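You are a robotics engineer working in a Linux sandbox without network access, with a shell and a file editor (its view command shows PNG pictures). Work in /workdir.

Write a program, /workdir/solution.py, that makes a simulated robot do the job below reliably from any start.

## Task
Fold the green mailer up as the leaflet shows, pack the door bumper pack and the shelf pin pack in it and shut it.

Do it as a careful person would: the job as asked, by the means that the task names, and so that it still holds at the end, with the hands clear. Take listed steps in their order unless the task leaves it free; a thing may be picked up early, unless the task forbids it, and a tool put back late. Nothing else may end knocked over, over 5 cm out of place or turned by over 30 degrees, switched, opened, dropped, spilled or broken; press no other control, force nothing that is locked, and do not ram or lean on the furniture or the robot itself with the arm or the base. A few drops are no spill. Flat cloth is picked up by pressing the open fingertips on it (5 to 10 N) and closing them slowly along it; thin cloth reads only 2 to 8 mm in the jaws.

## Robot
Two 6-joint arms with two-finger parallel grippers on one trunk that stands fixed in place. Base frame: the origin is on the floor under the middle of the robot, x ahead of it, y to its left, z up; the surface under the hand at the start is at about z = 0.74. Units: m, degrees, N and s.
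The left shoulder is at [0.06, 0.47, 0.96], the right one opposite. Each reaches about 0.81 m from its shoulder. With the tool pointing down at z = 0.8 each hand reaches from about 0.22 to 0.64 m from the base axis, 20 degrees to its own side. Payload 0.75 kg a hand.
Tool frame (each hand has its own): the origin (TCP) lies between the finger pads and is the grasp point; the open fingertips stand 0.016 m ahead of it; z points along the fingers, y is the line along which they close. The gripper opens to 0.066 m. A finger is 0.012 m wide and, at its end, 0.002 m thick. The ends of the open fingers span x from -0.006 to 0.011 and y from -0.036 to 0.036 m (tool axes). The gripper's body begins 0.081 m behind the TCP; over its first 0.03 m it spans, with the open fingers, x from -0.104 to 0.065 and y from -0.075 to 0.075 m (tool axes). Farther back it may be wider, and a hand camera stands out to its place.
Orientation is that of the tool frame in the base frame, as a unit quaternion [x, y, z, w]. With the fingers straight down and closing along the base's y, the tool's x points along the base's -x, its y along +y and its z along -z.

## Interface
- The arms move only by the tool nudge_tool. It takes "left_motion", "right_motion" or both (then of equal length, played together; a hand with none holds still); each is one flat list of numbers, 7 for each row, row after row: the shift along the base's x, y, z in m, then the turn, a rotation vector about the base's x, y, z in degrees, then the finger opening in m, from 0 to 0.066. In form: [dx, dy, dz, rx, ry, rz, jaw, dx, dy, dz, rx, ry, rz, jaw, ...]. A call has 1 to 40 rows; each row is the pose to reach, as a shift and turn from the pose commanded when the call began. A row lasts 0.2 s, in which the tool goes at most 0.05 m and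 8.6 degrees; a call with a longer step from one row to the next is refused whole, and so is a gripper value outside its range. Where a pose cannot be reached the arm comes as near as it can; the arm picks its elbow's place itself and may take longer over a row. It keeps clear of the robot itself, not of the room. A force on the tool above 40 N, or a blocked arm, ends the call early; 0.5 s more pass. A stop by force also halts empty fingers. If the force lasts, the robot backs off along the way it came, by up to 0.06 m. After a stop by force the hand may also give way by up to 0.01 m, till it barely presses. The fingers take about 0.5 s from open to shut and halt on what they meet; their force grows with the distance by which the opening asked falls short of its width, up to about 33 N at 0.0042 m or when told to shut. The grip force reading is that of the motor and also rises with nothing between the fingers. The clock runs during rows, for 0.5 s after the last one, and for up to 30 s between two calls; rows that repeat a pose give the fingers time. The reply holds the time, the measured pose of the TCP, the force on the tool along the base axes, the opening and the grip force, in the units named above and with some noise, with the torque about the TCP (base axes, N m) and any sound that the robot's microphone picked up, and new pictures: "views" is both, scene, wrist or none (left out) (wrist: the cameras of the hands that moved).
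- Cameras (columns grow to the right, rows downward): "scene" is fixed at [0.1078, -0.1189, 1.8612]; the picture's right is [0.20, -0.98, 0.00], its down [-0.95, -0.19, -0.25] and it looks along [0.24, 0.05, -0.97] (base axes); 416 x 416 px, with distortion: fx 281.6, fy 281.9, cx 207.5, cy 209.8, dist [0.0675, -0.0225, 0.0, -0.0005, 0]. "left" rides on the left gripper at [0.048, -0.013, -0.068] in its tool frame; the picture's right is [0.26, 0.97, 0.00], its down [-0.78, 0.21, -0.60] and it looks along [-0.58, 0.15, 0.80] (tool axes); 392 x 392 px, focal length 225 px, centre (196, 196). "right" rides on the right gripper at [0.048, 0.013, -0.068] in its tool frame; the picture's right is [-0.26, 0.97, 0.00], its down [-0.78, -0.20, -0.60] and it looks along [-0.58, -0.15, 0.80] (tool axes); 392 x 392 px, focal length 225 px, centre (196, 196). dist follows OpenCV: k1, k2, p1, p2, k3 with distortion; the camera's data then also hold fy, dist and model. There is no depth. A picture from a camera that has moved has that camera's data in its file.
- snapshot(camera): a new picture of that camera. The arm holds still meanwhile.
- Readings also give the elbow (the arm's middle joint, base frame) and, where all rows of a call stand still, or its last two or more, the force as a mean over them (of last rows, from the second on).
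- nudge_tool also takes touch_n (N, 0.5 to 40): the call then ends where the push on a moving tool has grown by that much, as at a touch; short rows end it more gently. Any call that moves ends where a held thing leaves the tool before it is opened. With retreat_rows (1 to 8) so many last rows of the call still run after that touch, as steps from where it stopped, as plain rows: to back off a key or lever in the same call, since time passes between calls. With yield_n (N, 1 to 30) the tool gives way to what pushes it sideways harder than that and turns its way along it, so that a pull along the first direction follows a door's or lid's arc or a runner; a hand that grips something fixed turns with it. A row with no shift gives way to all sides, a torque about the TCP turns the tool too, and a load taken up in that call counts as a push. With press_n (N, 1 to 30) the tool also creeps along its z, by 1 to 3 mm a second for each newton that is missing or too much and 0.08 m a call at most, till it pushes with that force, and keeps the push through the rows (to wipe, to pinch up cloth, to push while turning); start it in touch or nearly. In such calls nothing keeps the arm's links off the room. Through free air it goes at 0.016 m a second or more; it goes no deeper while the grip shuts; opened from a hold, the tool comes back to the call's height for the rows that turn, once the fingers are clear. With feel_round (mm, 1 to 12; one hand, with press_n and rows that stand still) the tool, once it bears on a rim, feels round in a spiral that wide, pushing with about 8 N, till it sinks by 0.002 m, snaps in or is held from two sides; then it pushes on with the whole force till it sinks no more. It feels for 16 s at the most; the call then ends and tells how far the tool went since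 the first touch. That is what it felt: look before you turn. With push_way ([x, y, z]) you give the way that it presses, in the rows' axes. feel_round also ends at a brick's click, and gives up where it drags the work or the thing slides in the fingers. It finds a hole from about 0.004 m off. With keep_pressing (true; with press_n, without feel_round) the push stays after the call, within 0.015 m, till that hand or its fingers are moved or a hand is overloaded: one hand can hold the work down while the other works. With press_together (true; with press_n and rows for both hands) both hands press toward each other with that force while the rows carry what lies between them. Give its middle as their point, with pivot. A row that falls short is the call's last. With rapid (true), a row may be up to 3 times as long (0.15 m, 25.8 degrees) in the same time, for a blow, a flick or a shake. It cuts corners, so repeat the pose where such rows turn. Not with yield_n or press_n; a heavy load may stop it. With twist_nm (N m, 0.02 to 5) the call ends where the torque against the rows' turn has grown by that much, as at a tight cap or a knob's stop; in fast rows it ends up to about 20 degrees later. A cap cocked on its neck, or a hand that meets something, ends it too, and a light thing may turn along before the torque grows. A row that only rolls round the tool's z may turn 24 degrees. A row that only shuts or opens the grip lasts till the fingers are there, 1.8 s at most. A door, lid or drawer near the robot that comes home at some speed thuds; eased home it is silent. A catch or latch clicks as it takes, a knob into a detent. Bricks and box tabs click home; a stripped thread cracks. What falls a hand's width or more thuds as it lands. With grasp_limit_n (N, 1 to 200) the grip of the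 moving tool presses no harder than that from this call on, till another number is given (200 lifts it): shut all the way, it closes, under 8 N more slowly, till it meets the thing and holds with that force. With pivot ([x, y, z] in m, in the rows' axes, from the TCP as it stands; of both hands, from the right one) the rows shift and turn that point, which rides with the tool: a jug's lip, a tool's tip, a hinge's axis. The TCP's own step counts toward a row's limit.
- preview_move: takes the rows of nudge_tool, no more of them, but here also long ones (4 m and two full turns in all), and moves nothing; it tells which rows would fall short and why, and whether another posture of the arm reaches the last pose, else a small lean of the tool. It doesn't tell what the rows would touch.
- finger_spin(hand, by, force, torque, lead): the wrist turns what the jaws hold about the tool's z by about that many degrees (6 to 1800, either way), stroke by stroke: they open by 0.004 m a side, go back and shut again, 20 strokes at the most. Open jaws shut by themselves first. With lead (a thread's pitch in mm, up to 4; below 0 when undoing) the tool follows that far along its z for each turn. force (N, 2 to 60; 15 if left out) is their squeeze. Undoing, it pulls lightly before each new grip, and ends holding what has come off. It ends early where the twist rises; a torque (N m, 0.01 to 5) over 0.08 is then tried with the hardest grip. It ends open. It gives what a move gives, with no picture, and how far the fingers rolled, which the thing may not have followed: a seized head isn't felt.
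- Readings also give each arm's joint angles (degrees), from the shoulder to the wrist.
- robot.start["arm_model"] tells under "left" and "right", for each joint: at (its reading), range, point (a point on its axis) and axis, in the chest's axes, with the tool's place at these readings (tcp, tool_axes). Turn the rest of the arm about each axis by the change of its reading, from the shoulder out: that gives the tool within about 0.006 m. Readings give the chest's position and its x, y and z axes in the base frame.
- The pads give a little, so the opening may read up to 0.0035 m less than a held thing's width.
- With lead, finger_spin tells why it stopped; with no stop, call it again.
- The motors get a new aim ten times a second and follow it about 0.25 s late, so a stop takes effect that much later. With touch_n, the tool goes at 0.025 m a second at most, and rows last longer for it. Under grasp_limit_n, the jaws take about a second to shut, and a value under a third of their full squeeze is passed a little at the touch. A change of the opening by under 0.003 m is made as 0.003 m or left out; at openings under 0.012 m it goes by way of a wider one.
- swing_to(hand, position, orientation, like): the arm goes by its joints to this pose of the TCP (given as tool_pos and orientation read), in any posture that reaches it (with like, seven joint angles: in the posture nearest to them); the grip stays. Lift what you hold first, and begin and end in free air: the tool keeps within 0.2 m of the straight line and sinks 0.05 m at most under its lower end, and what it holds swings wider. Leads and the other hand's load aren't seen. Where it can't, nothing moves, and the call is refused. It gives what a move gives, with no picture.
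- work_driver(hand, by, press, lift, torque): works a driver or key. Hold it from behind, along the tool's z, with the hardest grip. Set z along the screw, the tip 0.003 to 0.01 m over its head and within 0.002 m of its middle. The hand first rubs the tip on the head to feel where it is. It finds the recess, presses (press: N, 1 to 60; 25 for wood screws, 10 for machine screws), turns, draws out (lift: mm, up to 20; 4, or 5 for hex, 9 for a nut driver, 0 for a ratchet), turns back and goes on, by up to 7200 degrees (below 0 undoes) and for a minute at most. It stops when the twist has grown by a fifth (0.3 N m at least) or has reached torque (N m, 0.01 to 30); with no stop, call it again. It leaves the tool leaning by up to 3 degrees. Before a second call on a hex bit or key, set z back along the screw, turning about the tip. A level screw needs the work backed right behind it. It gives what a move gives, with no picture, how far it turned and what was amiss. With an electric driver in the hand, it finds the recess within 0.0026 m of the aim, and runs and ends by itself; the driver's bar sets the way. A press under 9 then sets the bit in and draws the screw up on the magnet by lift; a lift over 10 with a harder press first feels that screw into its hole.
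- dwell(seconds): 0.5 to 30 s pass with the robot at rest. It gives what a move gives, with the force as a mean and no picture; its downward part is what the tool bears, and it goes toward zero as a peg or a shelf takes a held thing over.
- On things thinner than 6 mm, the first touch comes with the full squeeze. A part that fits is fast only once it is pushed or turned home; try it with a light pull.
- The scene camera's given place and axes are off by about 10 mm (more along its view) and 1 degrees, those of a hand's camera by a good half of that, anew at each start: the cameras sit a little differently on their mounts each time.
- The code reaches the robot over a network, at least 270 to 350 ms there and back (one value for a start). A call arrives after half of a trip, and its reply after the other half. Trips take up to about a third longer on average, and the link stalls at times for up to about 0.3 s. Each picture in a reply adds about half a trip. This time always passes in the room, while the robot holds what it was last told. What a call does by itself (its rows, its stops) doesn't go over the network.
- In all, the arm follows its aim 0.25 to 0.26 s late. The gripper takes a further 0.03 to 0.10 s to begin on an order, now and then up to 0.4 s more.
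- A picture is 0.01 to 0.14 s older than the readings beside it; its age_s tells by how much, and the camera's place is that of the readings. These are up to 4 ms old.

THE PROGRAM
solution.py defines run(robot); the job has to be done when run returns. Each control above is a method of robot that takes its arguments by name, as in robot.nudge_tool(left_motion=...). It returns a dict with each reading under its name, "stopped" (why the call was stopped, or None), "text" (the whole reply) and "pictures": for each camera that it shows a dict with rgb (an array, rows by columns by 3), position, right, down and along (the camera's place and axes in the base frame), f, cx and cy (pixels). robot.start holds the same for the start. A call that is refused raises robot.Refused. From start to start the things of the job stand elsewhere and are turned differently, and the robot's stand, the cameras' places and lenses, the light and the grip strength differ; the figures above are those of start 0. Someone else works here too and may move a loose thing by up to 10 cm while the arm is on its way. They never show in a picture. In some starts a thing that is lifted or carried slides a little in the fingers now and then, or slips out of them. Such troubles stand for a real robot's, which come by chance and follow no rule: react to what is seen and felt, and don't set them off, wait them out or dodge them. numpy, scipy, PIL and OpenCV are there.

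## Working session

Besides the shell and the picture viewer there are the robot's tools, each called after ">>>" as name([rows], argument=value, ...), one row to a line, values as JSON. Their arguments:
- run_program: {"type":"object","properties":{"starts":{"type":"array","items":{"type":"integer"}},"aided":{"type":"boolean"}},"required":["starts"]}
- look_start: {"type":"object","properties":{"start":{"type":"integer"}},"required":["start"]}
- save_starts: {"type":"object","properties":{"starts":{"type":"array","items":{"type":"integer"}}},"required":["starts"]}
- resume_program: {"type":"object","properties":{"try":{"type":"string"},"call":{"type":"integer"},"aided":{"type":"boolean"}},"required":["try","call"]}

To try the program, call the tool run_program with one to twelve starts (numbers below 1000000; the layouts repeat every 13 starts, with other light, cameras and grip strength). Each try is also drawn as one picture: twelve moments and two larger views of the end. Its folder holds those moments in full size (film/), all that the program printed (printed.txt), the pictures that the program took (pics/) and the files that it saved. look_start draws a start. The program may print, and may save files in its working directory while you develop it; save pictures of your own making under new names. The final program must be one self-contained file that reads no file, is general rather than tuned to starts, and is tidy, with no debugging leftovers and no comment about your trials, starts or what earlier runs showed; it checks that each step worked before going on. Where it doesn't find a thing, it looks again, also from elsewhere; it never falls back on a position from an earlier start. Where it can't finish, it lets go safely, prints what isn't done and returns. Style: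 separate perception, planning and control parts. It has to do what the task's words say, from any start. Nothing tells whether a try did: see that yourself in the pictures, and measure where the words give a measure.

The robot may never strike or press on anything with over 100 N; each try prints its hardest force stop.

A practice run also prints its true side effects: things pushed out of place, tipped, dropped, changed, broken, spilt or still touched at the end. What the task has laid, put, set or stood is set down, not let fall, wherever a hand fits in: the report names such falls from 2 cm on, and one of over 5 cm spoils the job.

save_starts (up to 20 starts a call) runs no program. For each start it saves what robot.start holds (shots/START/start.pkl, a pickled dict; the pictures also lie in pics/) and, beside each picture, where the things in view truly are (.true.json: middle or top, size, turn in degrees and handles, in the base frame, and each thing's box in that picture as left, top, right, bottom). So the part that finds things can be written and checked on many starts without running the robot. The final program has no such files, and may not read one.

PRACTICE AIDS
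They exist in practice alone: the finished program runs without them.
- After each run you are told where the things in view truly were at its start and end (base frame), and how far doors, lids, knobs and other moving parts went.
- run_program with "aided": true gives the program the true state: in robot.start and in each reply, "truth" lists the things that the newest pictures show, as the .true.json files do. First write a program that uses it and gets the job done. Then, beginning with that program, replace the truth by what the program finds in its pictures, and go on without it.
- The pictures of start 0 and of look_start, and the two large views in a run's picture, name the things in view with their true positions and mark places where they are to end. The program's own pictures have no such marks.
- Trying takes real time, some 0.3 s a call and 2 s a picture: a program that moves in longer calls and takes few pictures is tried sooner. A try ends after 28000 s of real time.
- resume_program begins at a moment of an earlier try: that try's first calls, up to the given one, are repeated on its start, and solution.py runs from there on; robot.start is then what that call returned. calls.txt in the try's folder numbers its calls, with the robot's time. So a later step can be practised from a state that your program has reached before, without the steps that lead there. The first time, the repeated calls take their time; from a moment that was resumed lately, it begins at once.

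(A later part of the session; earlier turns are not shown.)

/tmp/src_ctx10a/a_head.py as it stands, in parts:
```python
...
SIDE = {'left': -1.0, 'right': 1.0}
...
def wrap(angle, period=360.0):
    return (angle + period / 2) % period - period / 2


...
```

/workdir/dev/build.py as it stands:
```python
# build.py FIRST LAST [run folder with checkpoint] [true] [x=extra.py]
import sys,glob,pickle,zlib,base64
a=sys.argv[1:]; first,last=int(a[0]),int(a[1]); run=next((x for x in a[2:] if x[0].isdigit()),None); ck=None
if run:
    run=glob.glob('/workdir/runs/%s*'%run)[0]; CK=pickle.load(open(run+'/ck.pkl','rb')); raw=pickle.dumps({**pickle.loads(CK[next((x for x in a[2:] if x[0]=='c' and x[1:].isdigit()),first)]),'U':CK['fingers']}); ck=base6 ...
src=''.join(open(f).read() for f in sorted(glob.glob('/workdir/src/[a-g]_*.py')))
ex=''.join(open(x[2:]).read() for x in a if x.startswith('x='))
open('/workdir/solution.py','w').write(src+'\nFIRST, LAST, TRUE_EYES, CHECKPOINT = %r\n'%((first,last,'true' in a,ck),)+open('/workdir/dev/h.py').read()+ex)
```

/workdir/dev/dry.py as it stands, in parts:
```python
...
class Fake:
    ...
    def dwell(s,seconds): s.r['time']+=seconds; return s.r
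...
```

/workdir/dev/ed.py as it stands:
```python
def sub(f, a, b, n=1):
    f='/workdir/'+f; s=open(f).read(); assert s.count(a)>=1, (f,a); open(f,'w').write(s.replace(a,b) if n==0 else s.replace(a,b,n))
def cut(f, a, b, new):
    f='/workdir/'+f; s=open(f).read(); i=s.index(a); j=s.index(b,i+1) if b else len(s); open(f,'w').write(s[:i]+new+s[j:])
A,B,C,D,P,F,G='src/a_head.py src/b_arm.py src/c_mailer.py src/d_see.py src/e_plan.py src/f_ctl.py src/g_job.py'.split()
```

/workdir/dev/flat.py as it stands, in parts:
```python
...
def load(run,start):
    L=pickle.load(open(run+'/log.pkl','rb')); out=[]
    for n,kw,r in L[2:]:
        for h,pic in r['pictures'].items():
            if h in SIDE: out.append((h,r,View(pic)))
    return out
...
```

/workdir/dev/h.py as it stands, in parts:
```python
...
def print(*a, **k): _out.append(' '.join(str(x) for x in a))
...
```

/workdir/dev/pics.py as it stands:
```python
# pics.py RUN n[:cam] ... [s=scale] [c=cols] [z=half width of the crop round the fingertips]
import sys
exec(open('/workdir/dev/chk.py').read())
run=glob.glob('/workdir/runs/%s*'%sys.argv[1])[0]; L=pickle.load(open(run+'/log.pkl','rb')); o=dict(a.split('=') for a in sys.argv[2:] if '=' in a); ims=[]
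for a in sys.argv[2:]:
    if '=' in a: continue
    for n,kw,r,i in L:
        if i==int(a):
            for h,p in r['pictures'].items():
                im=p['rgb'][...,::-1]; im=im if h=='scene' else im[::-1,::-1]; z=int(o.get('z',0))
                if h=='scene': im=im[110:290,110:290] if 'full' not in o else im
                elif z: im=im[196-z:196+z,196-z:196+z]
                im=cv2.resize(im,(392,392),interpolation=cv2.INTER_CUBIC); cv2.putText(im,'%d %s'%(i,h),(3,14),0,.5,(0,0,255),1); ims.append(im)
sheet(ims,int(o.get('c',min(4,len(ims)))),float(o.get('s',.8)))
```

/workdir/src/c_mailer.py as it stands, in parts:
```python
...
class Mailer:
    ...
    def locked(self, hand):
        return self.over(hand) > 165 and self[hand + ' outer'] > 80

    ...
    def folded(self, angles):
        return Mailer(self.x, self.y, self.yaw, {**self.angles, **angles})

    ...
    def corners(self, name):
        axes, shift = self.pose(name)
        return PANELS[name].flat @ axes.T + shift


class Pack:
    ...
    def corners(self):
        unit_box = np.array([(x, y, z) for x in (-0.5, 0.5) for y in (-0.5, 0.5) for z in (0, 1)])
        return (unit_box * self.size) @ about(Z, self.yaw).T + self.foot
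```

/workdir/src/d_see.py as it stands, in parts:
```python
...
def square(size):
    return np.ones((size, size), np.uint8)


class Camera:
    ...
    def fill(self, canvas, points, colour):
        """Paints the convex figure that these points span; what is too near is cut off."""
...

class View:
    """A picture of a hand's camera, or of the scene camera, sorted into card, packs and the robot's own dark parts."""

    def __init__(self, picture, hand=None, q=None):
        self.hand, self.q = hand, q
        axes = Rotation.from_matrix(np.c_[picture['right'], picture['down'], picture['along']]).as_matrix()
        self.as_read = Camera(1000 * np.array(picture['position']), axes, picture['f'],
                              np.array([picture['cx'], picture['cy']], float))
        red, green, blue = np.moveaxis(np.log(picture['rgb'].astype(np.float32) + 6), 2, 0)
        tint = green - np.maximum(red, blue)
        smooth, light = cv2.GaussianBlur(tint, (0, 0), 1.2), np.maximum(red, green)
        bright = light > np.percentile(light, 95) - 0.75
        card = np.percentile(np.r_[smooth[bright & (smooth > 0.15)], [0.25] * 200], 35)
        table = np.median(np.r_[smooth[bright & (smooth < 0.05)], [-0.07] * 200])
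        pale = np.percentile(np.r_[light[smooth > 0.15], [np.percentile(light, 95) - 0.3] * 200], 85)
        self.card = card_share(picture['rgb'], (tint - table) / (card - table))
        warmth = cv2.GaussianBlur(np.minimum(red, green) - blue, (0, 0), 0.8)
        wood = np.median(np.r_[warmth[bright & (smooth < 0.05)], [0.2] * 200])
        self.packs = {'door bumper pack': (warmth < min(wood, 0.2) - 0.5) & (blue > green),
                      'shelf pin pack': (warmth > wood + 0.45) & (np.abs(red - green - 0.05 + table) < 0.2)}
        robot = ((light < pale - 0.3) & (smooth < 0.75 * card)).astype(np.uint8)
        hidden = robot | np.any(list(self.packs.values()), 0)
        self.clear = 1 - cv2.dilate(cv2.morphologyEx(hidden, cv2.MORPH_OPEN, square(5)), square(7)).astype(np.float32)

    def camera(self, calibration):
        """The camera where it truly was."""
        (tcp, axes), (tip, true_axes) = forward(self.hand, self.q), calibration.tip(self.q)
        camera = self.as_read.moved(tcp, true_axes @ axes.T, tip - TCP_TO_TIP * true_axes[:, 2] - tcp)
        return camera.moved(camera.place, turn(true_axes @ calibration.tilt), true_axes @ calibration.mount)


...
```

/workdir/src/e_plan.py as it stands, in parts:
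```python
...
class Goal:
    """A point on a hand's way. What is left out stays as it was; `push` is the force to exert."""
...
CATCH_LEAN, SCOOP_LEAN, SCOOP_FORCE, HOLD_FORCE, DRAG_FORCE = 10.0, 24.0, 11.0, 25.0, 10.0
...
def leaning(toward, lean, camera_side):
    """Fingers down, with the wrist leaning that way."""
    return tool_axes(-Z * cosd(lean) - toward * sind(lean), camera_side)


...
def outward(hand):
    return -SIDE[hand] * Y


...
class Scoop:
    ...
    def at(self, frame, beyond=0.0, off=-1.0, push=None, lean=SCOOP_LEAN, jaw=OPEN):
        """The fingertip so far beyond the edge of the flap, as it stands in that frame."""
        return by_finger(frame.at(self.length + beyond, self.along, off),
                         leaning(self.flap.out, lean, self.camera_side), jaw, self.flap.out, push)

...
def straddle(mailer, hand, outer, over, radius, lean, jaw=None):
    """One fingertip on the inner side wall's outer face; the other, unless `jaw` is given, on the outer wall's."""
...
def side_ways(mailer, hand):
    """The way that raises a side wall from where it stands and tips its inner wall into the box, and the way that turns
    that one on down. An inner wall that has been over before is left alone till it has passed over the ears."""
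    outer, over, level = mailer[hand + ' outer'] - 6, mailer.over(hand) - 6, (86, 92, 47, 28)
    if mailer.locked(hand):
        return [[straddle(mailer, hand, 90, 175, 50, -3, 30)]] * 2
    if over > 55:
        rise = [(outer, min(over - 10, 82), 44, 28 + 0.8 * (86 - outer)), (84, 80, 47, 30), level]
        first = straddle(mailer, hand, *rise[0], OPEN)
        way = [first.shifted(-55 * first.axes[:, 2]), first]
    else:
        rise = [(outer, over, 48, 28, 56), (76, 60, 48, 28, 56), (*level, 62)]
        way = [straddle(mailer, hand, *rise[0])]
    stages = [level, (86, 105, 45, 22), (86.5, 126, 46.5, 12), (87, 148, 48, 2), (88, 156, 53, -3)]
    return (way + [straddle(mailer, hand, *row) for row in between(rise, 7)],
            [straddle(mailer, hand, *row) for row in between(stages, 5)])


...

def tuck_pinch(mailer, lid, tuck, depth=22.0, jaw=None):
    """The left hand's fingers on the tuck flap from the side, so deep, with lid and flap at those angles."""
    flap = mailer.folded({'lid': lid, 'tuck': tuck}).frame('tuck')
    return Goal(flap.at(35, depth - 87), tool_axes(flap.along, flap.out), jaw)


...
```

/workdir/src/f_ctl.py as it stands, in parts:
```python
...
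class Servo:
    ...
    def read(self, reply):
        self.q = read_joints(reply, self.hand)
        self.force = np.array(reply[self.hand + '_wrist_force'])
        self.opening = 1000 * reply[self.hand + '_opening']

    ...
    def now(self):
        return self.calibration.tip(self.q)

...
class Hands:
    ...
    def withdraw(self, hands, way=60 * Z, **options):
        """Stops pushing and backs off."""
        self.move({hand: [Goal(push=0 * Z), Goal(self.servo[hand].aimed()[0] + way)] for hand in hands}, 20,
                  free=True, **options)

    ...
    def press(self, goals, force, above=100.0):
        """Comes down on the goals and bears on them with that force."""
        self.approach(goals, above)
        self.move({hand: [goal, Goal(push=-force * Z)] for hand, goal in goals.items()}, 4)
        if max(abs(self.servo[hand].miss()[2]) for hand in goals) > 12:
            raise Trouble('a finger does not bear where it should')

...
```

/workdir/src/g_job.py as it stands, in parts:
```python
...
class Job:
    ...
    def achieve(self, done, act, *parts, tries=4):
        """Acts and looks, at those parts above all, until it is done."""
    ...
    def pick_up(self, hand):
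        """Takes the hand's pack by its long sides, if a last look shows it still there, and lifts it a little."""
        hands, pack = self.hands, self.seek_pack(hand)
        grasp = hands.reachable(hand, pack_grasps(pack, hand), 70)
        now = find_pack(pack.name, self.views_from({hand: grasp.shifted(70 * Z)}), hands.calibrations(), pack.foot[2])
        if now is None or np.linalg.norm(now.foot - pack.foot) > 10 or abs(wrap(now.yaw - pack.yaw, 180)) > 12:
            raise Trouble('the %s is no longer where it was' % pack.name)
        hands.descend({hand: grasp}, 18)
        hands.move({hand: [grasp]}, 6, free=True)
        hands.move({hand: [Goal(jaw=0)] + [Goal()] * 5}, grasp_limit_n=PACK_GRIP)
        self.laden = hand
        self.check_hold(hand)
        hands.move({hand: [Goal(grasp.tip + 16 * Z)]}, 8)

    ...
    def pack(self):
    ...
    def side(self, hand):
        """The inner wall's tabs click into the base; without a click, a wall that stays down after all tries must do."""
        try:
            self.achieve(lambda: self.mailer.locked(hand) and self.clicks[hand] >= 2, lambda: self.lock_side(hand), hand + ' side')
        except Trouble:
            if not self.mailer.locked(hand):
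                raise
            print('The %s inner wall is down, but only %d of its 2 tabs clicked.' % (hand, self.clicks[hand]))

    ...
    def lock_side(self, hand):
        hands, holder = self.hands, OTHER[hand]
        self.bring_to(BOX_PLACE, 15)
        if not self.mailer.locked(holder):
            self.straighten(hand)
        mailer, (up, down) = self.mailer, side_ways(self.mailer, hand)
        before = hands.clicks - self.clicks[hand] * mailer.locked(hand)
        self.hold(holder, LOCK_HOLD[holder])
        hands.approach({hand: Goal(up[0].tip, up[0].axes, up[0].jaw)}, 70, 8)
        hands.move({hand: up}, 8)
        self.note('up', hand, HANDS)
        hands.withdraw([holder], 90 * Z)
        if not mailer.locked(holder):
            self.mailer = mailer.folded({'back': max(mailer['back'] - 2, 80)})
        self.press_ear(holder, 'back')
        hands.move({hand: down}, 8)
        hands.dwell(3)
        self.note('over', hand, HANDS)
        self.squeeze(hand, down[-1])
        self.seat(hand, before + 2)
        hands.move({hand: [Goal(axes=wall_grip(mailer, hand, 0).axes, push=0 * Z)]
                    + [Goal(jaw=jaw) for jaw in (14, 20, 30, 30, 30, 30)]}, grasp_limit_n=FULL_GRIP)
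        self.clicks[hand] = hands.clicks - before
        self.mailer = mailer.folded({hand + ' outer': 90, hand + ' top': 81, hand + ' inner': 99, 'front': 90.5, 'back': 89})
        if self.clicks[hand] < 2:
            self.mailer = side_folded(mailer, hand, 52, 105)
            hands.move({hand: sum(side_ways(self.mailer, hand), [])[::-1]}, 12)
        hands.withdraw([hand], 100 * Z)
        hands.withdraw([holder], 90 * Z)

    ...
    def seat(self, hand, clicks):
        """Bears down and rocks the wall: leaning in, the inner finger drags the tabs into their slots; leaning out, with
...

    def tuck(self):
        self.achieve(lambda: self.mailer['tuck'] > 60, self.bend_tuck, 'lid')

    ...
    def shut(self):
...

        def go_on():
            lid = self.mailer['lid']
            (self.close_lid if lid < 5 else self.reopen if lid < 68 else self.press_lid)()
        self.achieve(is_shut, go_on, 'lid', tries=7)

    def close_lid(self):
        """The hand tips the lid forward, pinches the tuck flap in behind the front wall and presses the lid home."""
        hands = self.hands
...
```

```bash
cd /workdir; python3 dev/pics.py 063_start51 48 50 c=2; python3 dev/o.py 063_start66 7 8 n=90 w=150; python3 dev/o.py 063 g='PACK' n=30 w=90 | grep -v '^#' | python3 -c "
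import sys,re,numpy as np
for l in sys.stdin:
    m=re.findall(r'-?\d+\.?\d*',l)
    if 'None' in l or len(m)<9: continue
    v=list(map(float,m)); e=np.hypot(v[1]-v[6],v[2]-v[7])
    if e>6: print(l.strip(), round(e))
"
```

```text
# 063_start66
== 7 c254
269 S2 @370 79 -91.5 front=92 back=81 lid=-33 lfe=88 lbe=88 lo=49 lt=2 lw=8 rfe=94 rbe=90 ro=47 rt=10 ri=10 | mf0.04 e-1.8 0.8 -0.2
279 up @372 79 -91.4 front=92 back=82 lid=-34 lfe=89 lbe=89 lo=49 rfe=94 rbe=92 ro=90.5 rt=50 ri=42 | miss [ 2.8 2.7 -1.4] F [ 2.2 -2.1 3.3] op 61.6
288 over @372 79 -91.2 back=91 lbe=91 lw=7 rbe=90 ro=88.7 rt=75.6 ri=82.1 | miss [0.2 2.8 2.4] F [ 5.5 -2.8 3.3] op 29.6
291 shut @371 81 -91.9 lbe=88 ro=90.2 rt=64.3 ri=115.6 | miss [-0.9 0.6 -0.5] F [-5.7 2.8 -2.6] op 8.4
294 rock -5 @369 79 -91.9 rt=69.8 ri=110.3 | miss [ 1.1 -1.8 -8.8] F [-8 4.9 22.7] op 8.9
296 rock 5 @369 79 -91.9 rt=71.5 ri=108.6 | miss [ 1.6 -2.5 -12.6] F [-5.2 3.8 16.8] op 8.9
298 rock -5 @367 76 -92.1 rfe=90 rt=74.2 ri=106.0 | miss [ 3.5 -4.3 -13 ] F [-5.3 2.4 21.5] op 8.7
300 rock 5 @367 76 -92.1 | miss [ 4.5 -4.6 -12.9] F [-0.1 0.7 20.6] op 8.7
302 rock -5 @367 76 -92.2 | miss [ 3.9 -4.6 -12.3] F [-4.3 0.8 21.7] op 8.7
310 S2 @367 79 -92.0 back=91 | mf0.04 e-1.5 1.2 -0.1 rfe+4
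320 up @369 78 -91.9 | miss [0.5 0.1 0.5] F [ 3.3 -2.3 0.6] op 30.6
329 over @369 78 -91.8 | miss [-0.9 1.1 -1.3] F [0.8 0.1 0.7] op 30.6
332 shut @370 80 -91.9 rt=67.9 ri=112.1 | miss [-1.2 -0.1 -0.2] F [-5.6 3.2 -2.3] op 8.4
335 rock -5 @369 78 -92.3 rt=75.6 ri=104.7 | miss [ 1 -3 -9.6] F [-5.7 3.8 24.2] op 8.7
343 S2 @367 78 -92.2 | mf0.04 e-1.9 1.2 -0.1 rfe+4
353 up @369 77 -91.9 rt=73.5 | miss [-0.8 -1 -0.3] F [0.2 0 0.2] op 30.0
362 over @368 77 -91.9 | miss [ 1.4 -1.7 -4 ] F [ 1 -0.8 0.2] op 30.0
365 shut @370 79 -91.5 lbe=90 lo=47 rt=69.6 ri=110.5 | miss [-0.4 -0.4 0.3] F [-5.1 3.2 0.3] op 8.4
368 rock -5 @370 79 -91.5 rt=74.5 ri=105.8 | miss [-0.7 -1.5 -6.8] F [-7.1 4.2 26.5] op 8.9
376 S2 @368 77 -91.7 | mf0.04 e-1.7 0.9 -0.1 rfe+4
386 up @369 76 -91.7 lbe=88 rt=72.7 | miss [ 0.5 -0.2 0.8] F [ 3.4 -2 1.2] op 29.6
395 over @369 76 -91.6 | miss [-0.9 1.1 0.2] F [ 1.1 -1.1 1.2] op 29.6
398 shut @370 78 -91.8 rt=66.8 ri=113.2 | miss [-0.6 -0.4 -0.9] F [-6.2 2.8 -2 ] op 8.4
401 rock -5 @369 77 -91.9 rt=74.9 ri=105.3 | miss [ 0.9 -2.3 -9.6] F [-7.3 3.7 20.6] op 8.7
403 rock 5 @369 76 -91.9 | miss [ 1.3 -2.3 -9.3] F [-1.3 0.2 23.7] op 8.7
405 rock -5 @369 76 -91.9 | miss [ 1 -2.4 -8.8] F [-5.9 3.7 24.8] op 8.9
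413 S2 @368 76 -91.9 | mf0.04 e-1.3 1.2 0.0 rfe+4
The right inner wall is down, but only 0 of its 2 tabs clicked.
== 8 c413
424 up @369 75 -91.9 lbe=90 lo=90.4 lt=73.9 li=12 | miss [-3.5 1 -0.6] F [-2.6 -2.1 4.2] op 61.6
sound 430  click, click
434 over @369 74 -91.8 lt=97.9 li=58 rt=80.3 ri=98.9 | miss [2.4 0.4 2.6] F [-1.4 -2 1.6] op 29.8
437 shut @369 74 -92.1 lt=69.8 li=110.2 | miss [ 2 -0.1 2.5] F [ 2.5 1.3 -1.8] op 8.4
sound 438  click, click
444 S2 @367 74 -92.2 | mf0.05 e-1.1 0.8 -0.3 rfe+4
33 PACK shelf true [575 235 749] -8.0 0 seen [570, 241], 173) 8
35 PACK shelf true [575 235 749] -8.0 0 seen [572, 245], 164) 10
406 PACK shelf true [348 447 749] 180.0 0 seen [341, 444], -1) 8
418 PACK shelf true [348 447 749] 180.0 0 seen [342, 452], 0) 8
420 PACK shelf true [348 447 749] 180.0 0 seen [341, 451], 0) 8
438 PACK door true [ 360 -380 749] -180.0 0 seen [ 359, -372], 1) 8
50 PACK door true [ 409 -289 749] 160.0 0 seen [ 420, -295], 158) 13
65 PACK door true [ 409 -289 749] 160.0 0 seen [ 420, -295], 157) 13
80 PACK door true [ 409 -289 749] 160.0 0 seen [ 421, -295], 157) 13
33 PACK shelf true [575 235 749] -8.0 0 seen [571, 240], 173) 6
35 PACK shelf true [575 235 749] -8.0 0 seen [572, 244], 165) 9
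453 PACK shelf true [349 446 749] 179.0 0 seen [343, 445], -1) 6
465 PACK shelf true [349 446 749] 179.0 0 seen [344, 450], -1) 6
489 PACK door true [ 360 -378 749] -180.0 0 seen [ 369, -374], 1) 10
428 PACK door true [ 361 -377 749] -180.0 0 seen [ 360, -370], 11) 7
396 PACK shelf true [344 451 749] -180.0 0 seen [349, 445], -1) 8
50 PACK door true [ 409 -289 749] 160.0 0 seen [ 415, -294], 159) 8
392 PACK shelf true [339 452 749] 0.0 0 seen [340, 444], -2) 8
428 PACK door true [ 363 -374 749] -180.0 0 seen [ 375, -375], 0) 12
50 PACK door true [ 400 -295 749] 178.0 0 seen [ 414, -299], -2) 15
63 PACK door true [ 400 -295 749] 178.0 0 seen [ 407, -299], -2) 8
65 PACK door true [ 400 -295 749] 178.0 0 seen [ 416, -299], -1) 16
415 PACK shelf true [342 451 749] 180.0 0 seen [340, 443], 0) 8
449 PACK door true [ 354 -373 749] 180.0 0 seen [ 368, -376], 0) 14
451 PACK door true [ 354 -373 749] 180.0 0 seen [ 374, -376], 0) 20
33 PACK shelf true [575 235 749] -8.0 0 seen [572, 241], 172) 7
35 PACK shelf true [575 235 749] -8.0 0 seen [574, 244], 163) 9
515 PACK shelf true [348 447 749] 179.0 0 seen [344, 452], 0) 6
517 PACK shelf true [348 447 749] 179.0 0 seen [344, 452], -1) 6
535 PACK door true [ 359 -379 749] 180.0 0 seen [ 357, -369], 9) 10
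419 PACK door true [ 351 -377 749] 179.0 0 seen [ 364, -376], -1) 13
421 PACK door true [ 351 -377 749] 179.0 0 seen [ 372, -376], 0) 21
32 PACK shelf true [485 216 749] -20.0 0 seen [492, 215], 159) 7
34 PACK shelf true [485 216 749] -20.0 0 seen [492, 214], 159) 7
386 PACK shelf true [328 450 749] 0.0 0 seen [336, 445], -1) 9
398 PACK shelf true [328 450 749] 0.0 0 seen [336, 450], 0) 8
421 PACK shelf true [338 241 749] -145.0 0 seen [344, 240], 36) 6
426 PACK shelf true [338 241 749] -145.0 0 seen [345, 241], 35) 7
32 PACK shelf true [480 357 749] -172.0 0 seen [486, 354], 8) 7
55 PACK shelf true [499 267 749] -165.0 0 seen [504, 263], 14) 6
57 PACK shelf true [499 267 749] -165.0 0 seen [505, 264], 14) 7
59 PACK shelf true [499 267 749] -165.0 0 seen [505, 263], 14) 7
73 PACK door true [ 454 -210 749] 110.0 0 seen [ 455, -216], 109) 6
423 PACK shelf true [331 454 749] -180.0 0 seen [337, 445], 0) 11
435 PACK shelf true [331 454 749] -180.0 0 seen [338, 452], 0) 7
437 PACK shelf true [331 454 749] -180.0 0 seen [337, 451], -1) 7
459 PACK door true [ 362 -371 749] 0.0 0 seen [ 373, -374], 0) 11
408 PACK shelf true [342 452 749] -1.0 0 seen [341, 446], 0) 6
440 PACK door true [ 361 -375 749] 0.0 0 seen [ 343, -375], 39) 18
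```

View /workdir/v/m.png

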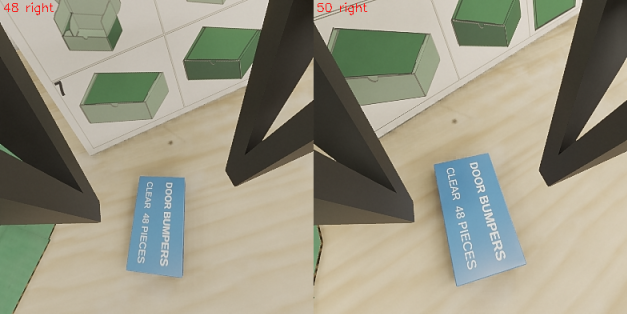

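```bash
cd /workdir; cat > dev/packset.py <<'EOF'
# packset.py OUT RUNS: pictures in which a pack was looked for, with its true pose
import sys,glob,pickle,re,numpy as np
S=[]
for run in sys.argv[2:]:
  for d in sorted(glob.glob('/workdir/runs/%s*'%run)):
    L={n:(k,kw,r) for k,kw,r,n in pickle.load(open(d+'/log.pkl','rb'))}; CK=pickle.load(open(d+'/ck.pkl','rb'))
    for l in open(d+'/out.txt'):
        m=re.match(r'(\d+) PACK (\w+)',l)
        if not m: continue
        n=int(m[1]); name={'door':'door bumper pack','shelf':'shelf pin pack'}[m[2]]
        k,kw,r=L[n]
        if k!='snapshot' or kw['camera']=='scene': continue
        T={t['name']:t for t in r['truth']}
        if name not in T: continue
        c=pickle.loads(CK[max((x for x in CK if isinstance(x,str) and x[0]=='c' and int(x[1:])<n),key=lambda x:int(x[1:]))]); h=kw['camera']
        mv=max(i for i in L if i<n and L[i][0]!='snapshot')
        S.append(dict(run=d.split('/')[-1],n=n,name=name,hand=h,pic=r['pictures'][h],reply={k:v for k,v in L[mv][2].items() if k not in('pictures','truth')},cal=c['S'][h]['calibration'],gauge=c['X'].get('gauge'),true=T[name],U=CK['fingers'][h]))
pickle.dump(S,open(sys.argv[1],'wb')); print(len(S))
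EOF
python3 dev/packset.py /tmp/packs.pkl 060 061 063
cat > dev/evp.py <<'EOF'
import sys,glob,pickle,numpy as np,cv2
g={}; exec(''.join(open(f).read() for f in sorted(glob.glob('/workdir/src/[a-e]_*.py'))),g)
S=pickle.load(open('/tmp/packs.pkl','rb')); E=[]; bad=[]
for i,s in enumerate(S):
    v=g['View'](s['pic'],s['hand'],g['read_joints'](s['reply'],s['hand'])); v.clear*=s['U']; cal={s['hand']:g['Calibration'](s['hand'],s['cal'])}
    c=1e3*np.array(s['true']['centre']); a,b=s['gauge']; p=g['about'](g['Z'],b[2]-a[2])[:2,:2]@(c[:2]-a[:2])+b[:2]; yaw=s['true']['yaw']+b[2]-a[2]
    f=g['find_pack'](s['name'],[v],cal,round(c[2]-9))
    e=(np.nan,np.nan,np.nan) if f is None else (*np.abs(g['about'](g['Z'],-yaw)[:2,:2]@(f.foot[:2]-p)),abs(g['wrap'](f.yaw-yaw,180))); inbox=c[2]>750.5
    E.append((*e,inbox,s['name'][0]=='d'))
    if not inbox and not (e[0]<7 and e[1]<7 and e[2]<5): bad.append((i,s['run'],s['n'],s['name'][:4],np.round(e)))
E=np.array(E)
for ib in (0,1):
    for d in (0,1):
        e=E[(E[:,3]==ib)&(E[:,4]==d)]; print('inbox',ib,'door',d,len(e),'none',np.isnan(e[:,0]).sum(),np.round(np.nanpercentile(e[:,:3],[50,90,100],axis=0),1).tolist())
print(len(bad)); [print(b) for b in bad[:int(sys.argv[1]) if len(sys.argv)>1 else 0]]
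pickle.dump([b[0] for b in bad],open('/tmp/bad.pkl','wb'))
EOF
time python3 dev/evp.py 40
```

```text
300
inbox 0 door 0 123 none 4 [[1.0, 0.9, 0.4], [4.6, 2.7, 1.3], [10.7, 19.6, 59.5]]
inbox 0 door 1 121 none 28 [[1.4, 0.7, 0.3], [15.5, 1.5, 1.5], [22.7, 2.8, 2.9]]
inbox 1 door 0 28 none 0 [[0.4, 1.0, 0.4], [1.5, 2.3, 0.8], [2.2, 2.7, 1.4]]
inbox 1 door 1 28 none 0 [[0.5, 1.0, 0.3], [1.6, 2.4, 0.6], [2.7, 3.1, 0.8]]
66
(6, '060_start39', 460, 'door', array([nan, nan, nan]))
(14, '060_start40', 443, 'door', array([nan, nan, nan]))
(21, '060_start41', 407, 'door', array([nan, nan, nan]))
(28, '060_start42', 443, 'door', array([nan, nan, nan]))
(36, '060_start43', 435, 'door', array([nan, nan, nan]))
(44, '060_start44', 502, 'door', array([nan, nan, nan]))
(52, '060_start45', 411, 'door', array([nan, nan, nan]))
(63, '061_start52', 492, 'shel', array([ 6.,  3., 28.]))
(66, '061_start52', 513, 'door', array([nan, nan, nan]))
(72, '061_start54', 382, 'shel', array([nan, nan, nan]))
(75, '061_start54', 414, 'door', array([nan, nan, nan]))
(82, '061_start55', 417, 'door', array([nan, nan, nan]))
(90, '061_start56', 487, 'door', array([nan, nan, nan]))
(97, '061_start57', 450, 'shel', array([nan, nan, nan]))
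(98, '061_start57', 452, 'shel', array([nan, nan, nan]))
(101, '061_start57', 474, 'door', array([nan, nan, nan]))
(109, '061_start58', 426, 'door', array([nan, nan, nan]))
(112, '061_start59', 32, 'shel', array([ 1., 10.,  1.]))
(114, '061_start59', 398, 'shel', array([8., 3., 0.]))
(115, '061_start59', 410, 'shel', array([11.,  0.,  0.]))
(116, '061_start59', 428, 'shel', array([8., 3., 2.]))
(117, '061_start59', 430, 'shel', array([11.,  1.,  1.]))
(118, '061_start59', 432, 'shel', array([10.,  0.,  1.]))
(120, '061_start59', 451, 'door', array([nan, nan, nan]))
(127, '061_start60', 412, 'door', array([nan, nan, nan]))
(135, '061_start61', 433, 'door', array([nan, nan, nan]))
(143, '061_start62', 476, 'door', array([nan, nan, nan]))
(147, '063_start27', 35, 'shel', array([1., 4., 8.]))
(154, '063_start27', 438, 'door', array([nan, nan, nan]))
(161, '063_start51', 50, 'door', array([15.,  0.,  2.]))
(163, '063_start51', 65, 'door', array([15.,  0.,  3.]))
(165, '063_start51', 80, 'door', array([16.,  1.,  3.]))
(167, '063_start51', 95, 'door', array([16.,  1.,  3.]))
(169, '063_start51', 110, 'door', array([16.,  1.,  2.]))
(171, '063_start51', 125, 'door', array([16.,  0.,  2.]))
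(173, '063_start53', 35, 'shel', array([1., 5., 7.]))
(180, '063_start53', 485, 'door', array([nan, nan, nan]))
(182, '063_start53', 489, 'door', array([9., 1., 1.]))
(184, '063_start59', 32, 'shel', array([1., 9., 1.]))
(185, '063_start59', 34, 'shel', array([1., 8., 1.]))
real	0m9.349s
user	0m10.009s
sys	0m0.805s
```

```bash
cd /workdir; cat > dev/showp.py <<'EOF'
import sys,glob,pickle,numpy as np,cv2
g={}; exec(''.join(open(f).read() for f in sorted(glob.glob('/workdir/src/[a-e]_*.py'))),g)
S=pickle.load(open('/tmp/packs.pkl','rb')); ids=[int(x) for x in sys.argv[1:]]; T=[]
for i in ids:
    s=S[i]; v=g['View'](s['pic'],s['hand'],None); im=s['pic']['rgb'].copy()
    cv2.drawContours(im,cv2.findContours(v.packs[s['name']].astype(np.uint8),cv2.RETR_EXTERNAL,cv2.CHAIN_APPROX_NONE)[0],-1,(255,0,0),1)
    cv2.putText(im,str(i),(4,24),0,.8,(255,0,255),2); T.append(cv2.resize(im,(260,260),interpolation=cv2.INTER_AREA))
while len(T)%4: T.append(T[0]*0)
cv2.imwrite('/workdir/v/m.png',np.vstack([np.hstack(T[i:i+4]) for i in range(0,len(T),4)])[...,::-1])
EOF
python3 dev/evp.py 70 | tail -26; python3 dev/showp.py 6 63 72 97 112 115 147 161 182 184 185 $(python3 -c "import pickle;print(pickle.load(open('/tmp/bad.pkl','rb'))[-1])")
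```

```text
(188, '063_start59', 396, 'shel', array([8., 1., 1.]))
(189, '063_start59', 408, 'shel', array([10.,  1.,  0.]))
(190, '063_start59', 410, 'shel', array([10.,  1.,  0.]))
(192, '063_start59', 428, 'door', array([nan, nan, nan]))
(204, '063_start63', 428, 'door', array([nan, nan, nan]))
(211, '063_start64', 50, 'door', array([10.,  1.,  1.]))
(216, '063_start64', 424, 'door', array([nan, nan, nan]))
(217, '063_start64', 426, 'door', array([8., 1., 0.]))
(218, '063_start64', 428, 'door', array([16.,  1.,  0.]))
(223, '063_start65', 50, 'door', array([17.,  0.,  0.]))
(224, '063_start65', 63, 'door', array([9., 0., 0.]))
(225, '063_start65', 65, 'door', array([19.,  0.,  1.]))
(230, '063_start65', 447, 'door', array([nan, nan, nan]))
(231, '063_start65', 449, 'door', array([16.,  0.,  0.]))
(232, '063_start65', 451, 'door', array([23.,  0.,  0.]))
(235, '063_start66', 35, 'shel', array([0., 5., 9.]))
(242, '063_start66', 535, 'door', array([nan, nan, nan]))
(248, '063_start67', 384, 'shel', array([ 0., 20., 60.]))
(252, '063_start67', 417, 'door', array([nan, nan, nan]))
(253, '063_start67', 419, 'door', array([10.,  0.,  0.]))
(254, '063_start67', 421, 'door', array([17.,  0.,  0.]))
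(262, '063_start68', 423, 'shel', array([nan, nan, nan]))
(266, '063_start68', 446, 'door', array([nan, nan, nan]))
(281, '063_start69', 455, 'door', array([nan, nan, nan]))
(283, '063_start69', 459, 'door', array([11.,  0.,  0.]))
(296, '063_start70', 440, 'door', array([nan, nan, nan]))
```

View /workdir/v/m.png

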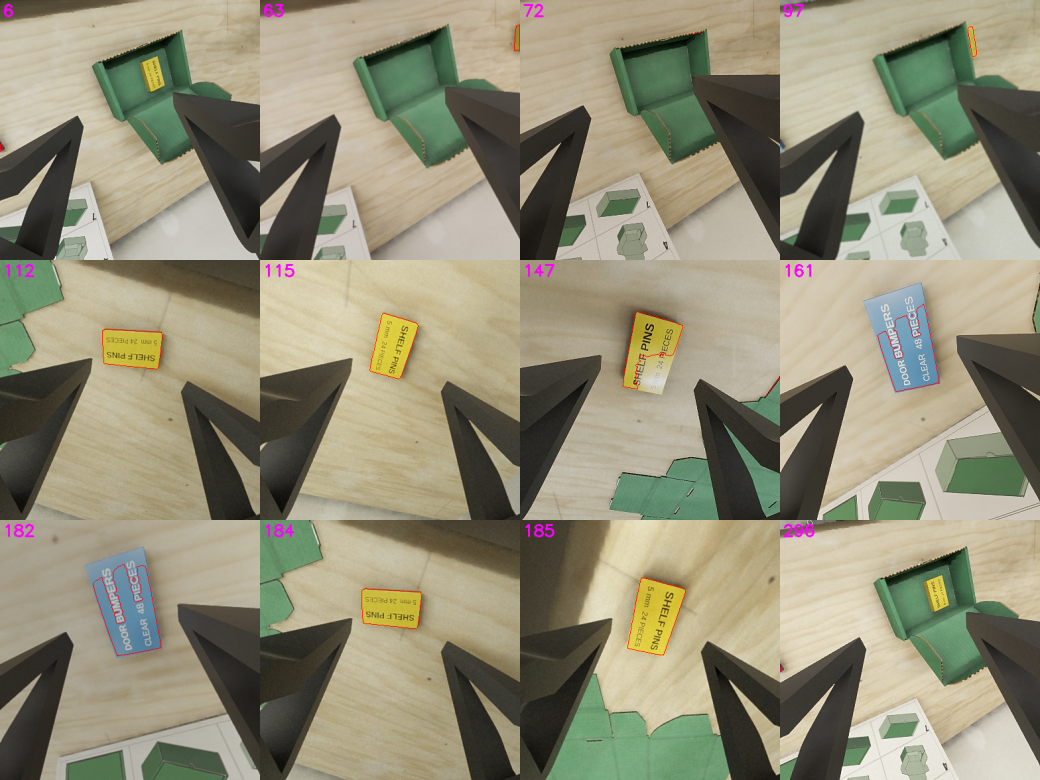

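```bash
cd /workdir; cat > /tmp/h.py <<'EOF'
import sys,glob,pickle,numpy as np,cv2
g={}; exec(''.join(open(f).read() for f in sorted(glob.glob('/workdir/src/[a-e]_*.py'))),g)
S=pickle.load(open('/tmp/packs.pkl','rb'))
for i in (161,182,218,225,231,232,254,283,147,173,235,248,63,5,20,100):
    s=S[i]; v=g['View'](s['pic'],s['hand'],g['read_joints'](s['reply'],s['hand'])); cam=v.camera(g['Calibration'](s['hand'],s['cal']))
    c=1e3*np.array(s['true']['centre']); a,b=s['gauge']; p=g['about'](g['Z'],b[2]-a[2])[:2,:2]@(c[:2]-a[:2])+b[:2]
    pk=g['Pack'](s['name'],*p,s['true']['yaw']+b[2]-a[2]); m=np.zeros((392,392),np.uint8); cam.fill(m,pk.corners(),1); mi=cv2.erode(m,np.ones((15,15)))>0; mo=(cv2.dilate(m,np.ones((61,61)))>0)&~(cv2.dilate(m,np.ones((21,21)))>0)
    r,gr,bl=np.moveaxis(np.log(s['pic']['rgb'].astype(np.float32)+6),2,0); w=cv2.GaussianBlur(np.minimum(r,gr)-bl,(0,0),.8); L=np.maximum(r,gr)
    P=lambda x,k:np.round(np.percentile(x[k],[3,25,50,75,97]),2) if k.any() else None
    print(i,s['name'][:4],'warm in',P(w,mi),'out',P(w,mo),'| light in',P(L,mi)[[2,4]] if mi.any() else 0,'out',P(L,mo)[[2,4]])
EOF
python3 /tmp/h.py
```

```text
161 door warm in [-0.57 -0.48 -0.37 -0.22 -0.06] out [0.11 0.13 0.15 0.18 0.23] | light in [5.12 5.48] out [5.32 5.36]
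182 door warm in [-0.6  -0.51 -0.42 -0.27 -0.07] out [0.1  0.13 0.15 0.16 0.2 ] | light in [4.99 5.28] out [5.15 5.21]
218 door warm in [-0.56 -0.47 -0.38 -0.23 -0.05] out [0.09 0.1  0.12 0.14 0.18] | light in [5.2  5.47] out [5.39 5.45]
225 door warm in [-0.54 -0.47 -0.34 -0.2  -0.06] out [0.1  0.13 0.14 0.17 0.19] | light in [5.08 5.45] out [5.29 5.34]
231 door warm in [-0.5  -0.45 -0.35 -0.23 -0.07] out [0.11 0.13 0.15 0.16 0.22] | light in [5.06 5.41] out [5.25 5.29]
232 door warm in [-0.53 -0.44 -0.28 -0.13 -0.02] out [0.11 0.13 0.15 0.17 0.23] | light in [5.06 5.39] out [5.23 5.27]
254 door warm in [-0.61 -0.51 -0.39 -0.24 -0.08] out [0.09 0.1  0.11 0.12 0.16] | light in [5.12 5.48] out [5.28 5.32]
283 door warm in [-0.54 -0.46 -0.39 -0.28 -0.07] out [0.12 0.13 0.15 0.17 0.23] | light in [5.27 5.56] out [5.46 5.5 ]
147 shel warm in [0.05 0.37 0.79 1.06 1.25] out [0.09 0.13 0.15 0.19 0.24] | light in [5.29 5.4 ] out [5.18 5.27]
173 shel warm in [0.04 0.36 0.8  1.11 1.35] out [0.11 0.14 0.17 0.2  0.27] | light in [5.37 5.46] out [5.29 5.37]
235 shel warm in [-0.03  0.29  0.74  1.04  1.31] out [0.05 0.09 0.11 0.15 0.22] | light in [5.33 5.44] out [5.24 5.32]
248 shel warm in [0.04 0.06 0.51 0.69 0.86] out [0.05 0.09 0.11 0.13 0.17] | light in [4.47 5.43] out [4.43 5.35]
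63 shel warm in [0.87 0.92 0.93 0.93 0.94] out [0.13 0.15 0.16 0.18 0.23] | light in [5.15 5.16] out [5.29 5.35]
5 shel warm in [0.89 0.94 0.97 1.01 1.18] out [-0.14 -0.12 -0.11  0.05  0.28] | light in [5.39 5.42] out [4.74 5.25]
20 shel warm in [0.85 0.91 0.97 1.04 1.34] out [-0.07 -0.05 -0.04  0.07  0.42] | light in [5.39 5.47] out [4.86 5.28]
100 shel warm in [0.92 0.96 0.98 1.01 1.05] out [-0.13 -0.11 -0.09 -0.02  0.27] | light in [5.16 5.2 ] out [4.57 4.96]
```

```bash
cd /workdir; cat > /tmp/p2.py <<'EOF'
exec(open('/workdir/dev/ed.py').read())
sub(D,'''        self.packs = {'door bumper pack': (warmth < min(wood, 0.2) - 0.5) & (blue > green),
                      'shelf pin pack': (warmth > wood + 0.45) & (np.abs(red - green - 0.05 + table) < 0.2)}
''','''        self.packs = {'door bumper pack': patches((min(wood, 0.2) - warmth) * (blue > green)),
                      'shelf pin pack': patches((warmth - wood) * (np.abs(red - green - 0.05 + table) < 0.2))}
''')
sub(D,'''class View:''','''def patches(colour):
    """Where a colour is strong, with the parts next to that in which glare has paled it."""
    strong, weak = (cv2.morphologyEx((colour > least).astype(np.uint8), cv2.MORPH_OPEN, square(3)) for least in (0.47, 0.23))
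    labels = cv2.connectedComponents(weak)[1]
    return np.isin(labels, labels[strong > 0])


class View:''')
EOF
python3 /tmp/p2.py; python3 dev/evp.py 70 | grep -v nan
```

```text
inbox 0 door 0 123 none 3 [[1.0, 0.7, 0.4], [4.3, 2.8, 2.0], [11.4, 19.0, 65.9]]
inbox 0 door 1 121 none 28 [[0.3, 0.6, 0.2], [1.7, 1.4, 0.5], [5.7, 2.5, 1.1]]
inbox 1 door 0 28 none 0 [[0.4, 0.9, 0.4], [1.9, 2.4, 1.1], [2.5, 2.8, 1.4]]
inbox 1 door 1 28 none 0 [[0.5, 1.1, 0.3], [1.6, 2.5, 0.6], [2.7, 3.1, 0.8]]
47
(61, '061_start52', 458, 'shel', array([2., 1., 6.]))
(97, '061_start57', 450, 'shel', array([ 2., 19.,  3.]))
(112, '061_start59', 32, 'shel', array([ 1., 10.,  1.]))
(114, '061_start59', 398, 'shel', array([9., 1., 1.]))
(115, '061_start59', 410, 'shel', array([11.,  0.,  1.]))
(116, '061_start59', 428, 'shel', array([9., 1., 2.]))
(117, '061_start59', 430, 'shel', array([11.,  2.,  4.]))
(118, '061_start59', 432, 'shel', array([11.,  0.,  1.]))
(147, '063_start27', 35, 'shel', array([0., 3., 5.]))
(184, '063_start59', 32, 'shel', array([1., 9., 1.]))
(185, '063_start59', 34, 'shel', array([1., 9., 1.]))
(188, '063_start59', 396, 'shel', array([8., 0., 0.]))
(189, '063_start59', 408, 'shel', array([10.,  1.,  0.]))
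(190, '063_start59', 410, 'shel', array([10.,  1.,  0.]))
(235, '063_start66', 35, 'shel', array([1., 3., 6.]))
(248, '063_start67', 384, 'shel', array([ 6., 16., 66.]))
```

```bash
cd /workdir; cat > /tmp/p3.py <<'EOF'
exec(open('/workdir/dev/ed.py').read())
sub(P,'''    if mailer.locked(hand):
        return [[straddle(mailer, hand, 90, 175, 50, -3, 30)]] * 2
''','')
sub(P,'''def tuck_pinch(''','''def top_press(mailer, hand):
    """Shut fingers on the top of a side wall."""
    return Goal(mailer.at(99.5 * SIDE[hand], 0, 68), leaning(outward(hand), 8, -outward(hand)), 0)


def tuck_pinch(''')
sub(G,'''        try:
            self.achieve(lambda: self.mailer.locked(hand) and self.clicks[hand] >= 2, lambda: self.lock_side(hand), hand + ' side')
''','''        def go_on():
            before = self.hands.clicks
            (self.press_side if self.mailer.locked(hand) else self.lock_side)(hand)
            self.clicks[hand] += self.hands.clicks - before
        try:
            self.achieve(lambda: self.mailer.locked(hand) and self.clicks[hand] >= 2, go_on, hand + ' side', tries=5)
''')
sub(G,'''        before = hands.clicks - self.clicks[hand] * mailer.locked(hand)
''','''        self.clicks[hand], clicks = 0, hands.clicks + 2
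''')
sub(G,'self.seat(hand, before + 2)','self.seat(hand, clicks)')
sub(G,'''        self.clicks[hand] = hands.clicks - before
        self.mailer = mailer.folded({hand + ' outer': 90''','''        self.mailer = mailer.folded({hand + ' outer': 90''')
sub(G,'if self.clicks[hand] < 2:\n            self.mailer = side_folded','if hands.clicks < clicks:\n            self.mailer = side_folded')
sub(G,'''    def tuck(self):''','''    def press_side(self, hand):
        """For a side wall that stays down with its tabs only in the mouths of their slots."""
        self.hands.press({hand: top_press(self.mailer, hand)}, HOLD_FORCE, 80)
        self.hands.dwell(3)
        self.note('top', hand)
        self.hands.withdraw([hand], 100 * Z)

    def tuck(self):''')
sub(G,"np.linalg.norm(now.foot - pack.foot) > 10 or abs(wrap(now.yaw - pack.yaw, 180)) > 12","np.linalg.norm(now.foot - pack.foot) > 12 or abs(wrap(now.yaw - pack.yaw, 180)) > 15")
EOF
python3 /tmp/p3.py; python3 dev/build.py 7 8 063_start66 c310; python3 dev/dry.py 1 | tail; cat dev/ev2.py | head -30
```

```text
resume 063_start66 call 310
   39 side>lock_side hands.move({hand: up}, 8) :: l.fing/li -1 l.tip/li 1 l.rail/li 8
   40 side>lock_side hands.withdraw([holder], 90 * Z) :: l.rail/li 8
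   45 side>lock_side>press_ear self.hands.move({hand: [ear_press(self.mailer, han :: l.rail/li 8 r.tip/ro 1 r.tip/rt -1 r.tip/ri 1 r.rail/rw 9 r.tip/rbe 3
   46 side>lock_side hands.move({hand: down}, 8) :: l.rail/li 8 r.tip/rbe 3 r.tip/ro 1 r.tip/rt -1 r.tip/ri 1 r.rail/rw 10 l.tip/lfe 2 l.tip/lbe 2
   47 side>lock_side>squeeze hands.move({hand: side_squeeze(self.mailer, hand,  :: l.fing/lfe -1 l.fing/lbe -1 r.tip/rbe 3 r.tip/ro 1 r.tip/rt -1 r.tip/ri 1 r.rail/rw 10 l.tip/lfe -1 l.tip/lbe -1
   48 side>lock_side>seat hands.move({hand: [Goal(push=-SEAT_FORCE * Z)] + [ :: l.fing/lfe -1 l.fing/lbe -1 r.tip/rbe 3 r.tip/ro 1 r.tip/rt -1 r.tip/ri 1 r.rail/rw 10
   49 side>lock_side hands.move({hand: [Goal(axes=wall_grip(mailer, han :: l.fing/lfe -1 l.fing/lbe -1 r.tip/rbe 3 r.tip/ro 1 r.tip/rt -1 r.tip/ri 1 r.rail/rw 10 l.tip/lo 1
   50 side>lock_side hands.withdraw([hand], 100 * Z) :: r.tip/rbe 2 r.tip/ro 1 r.tip/rt -1 r.tip/ri 1
== end call 380 t 208
dry 52 calls 208 s
# ev2.py [set] [filter expr] [v]: tracker errors on the set
import sys,os
os.environ['OMP_NUM_THREADS']=os.environ['OPENBLAS_NUM_THREADS']='1'
exec(open('/workdir/dev/chk.py').read()); cv2.setNumThreads(1)
from multiprocessing import Pool
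AB = lambda n: ''.join(w[0] for w in n.split()) if ' ' in n else n
o=dict(a.split('=',1) for a in sys.argv[1:] if '=' in a); K=pickle.load(open(o.get('set','/workdir/dev/set.pkl'),'rb'))
if 'x' in o: exec(open(o['x']).read())
def views(k):
    V=[View(p,h,q) for (h,p),q in zip(k['pics'],k['q'])]
    for v,(h,p) in zip(V,k['pics']): v.rgb=p['rgb']; v.clear*=k.get('fingers',{}).get(h,1)
    return V,{h:Calibration(h,v) for h,v in k['cal'].items()}
def one(i):
    k=K[i]; V,cals=views(k); rng=np.random.default_rng(i); g=Mailer(*k['m']); t=Mailer(*k['true']); t0=time.time()
    g=g.folded({n:g[n]+rng.normal()*1.5 for n in CREASES if abs(g[n])>1.5 and not g.fixed(n)}).folded({n:0 for n in CREASES if abs(g[n])<=1.5})
    a=k['a'][0] if k['a'] else (); a=[c if isinstance(c,list) else [dict(zip(c,x)) for x in product(*c.values())] for c in a]
    if 'shift' in o: g=search(V,cals,g.placed(*(g.place+rng.uniform(-1,1,3)*(70,70,25))))
    m,f=track(V,cals,g,a,15 if k['nv']==2 else 3); d={n:0 for n in CREASES if m[n] and not m.fixed(n)}; d['f']=f
    return i,(m.x,m.y,m.yaw,m.angles),d,time.time()-t0
if __name__=='__main__':
    I=[int(x) for x in o['i'].split(',')] if 'i' in o else [i for i,k in enumerate(K) if eval(o.get('f','1'))]
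    R=Pool(2).map(one,I,1); E={}; ims=[]
    for i,m,d,dt in R:
        k=K[i]; m=Mailer(*m); t=Mailer(*k['true']); p=(m.x-t.x,m.y-t.y,m.yaw-t.yaw); e={n:m[n]-t[n] for n in k['fresh'] if n in d or abs(t[n])>2 and not t.fixed(n)}
        for h in HANDS:
            if h+' top' in e or h+' inner' in e: e[h+' over']=sum(m[h+x]-t[h+x] for x in (' top',' inner')); e.pop(h+' top',0); e.pop(h+' inner',0)
        for n,v in [*e.items(),*zip(('x','y','yaw'),p),('f%',100*d['f'])]: E.setdefault(n.split(' ',1)[-1],[]).append(v)
        bad=' '.join('%s%+.0f(%.0f)'%(AB(n) if 'over' not in n else n[0]+'ov',v,t.angles.get(n,0)) for n,v in e.items() if abs(v)>float(o.get('lim',1))*(3 if n in('front','back','lid') else 5))
        if (bad or max(map(abs,p))>3*float(o.get('lim',1)) or 'i' in o) and 'q' not in o: print(i,k['run'][:3],k['run'][9:],k['n'],'v%d'%k['nv'],'%.1f %.1f %.1f'%p,'f%.2f'%d['f'],bad)
        if 'i' in o: V,cals=views(k); ims+=[overlay(v,v.camera(cals[v.hand]),t if 'true' in o else m) for v in V]
```

```bash
cd /workdir
(timeout 1500 python3 dev/ev2.py set=/tmp/set61.pkl q=1 > /tmp/ev.txt 2>&1 &) ; sleep 1
```

```text
(no output)
```

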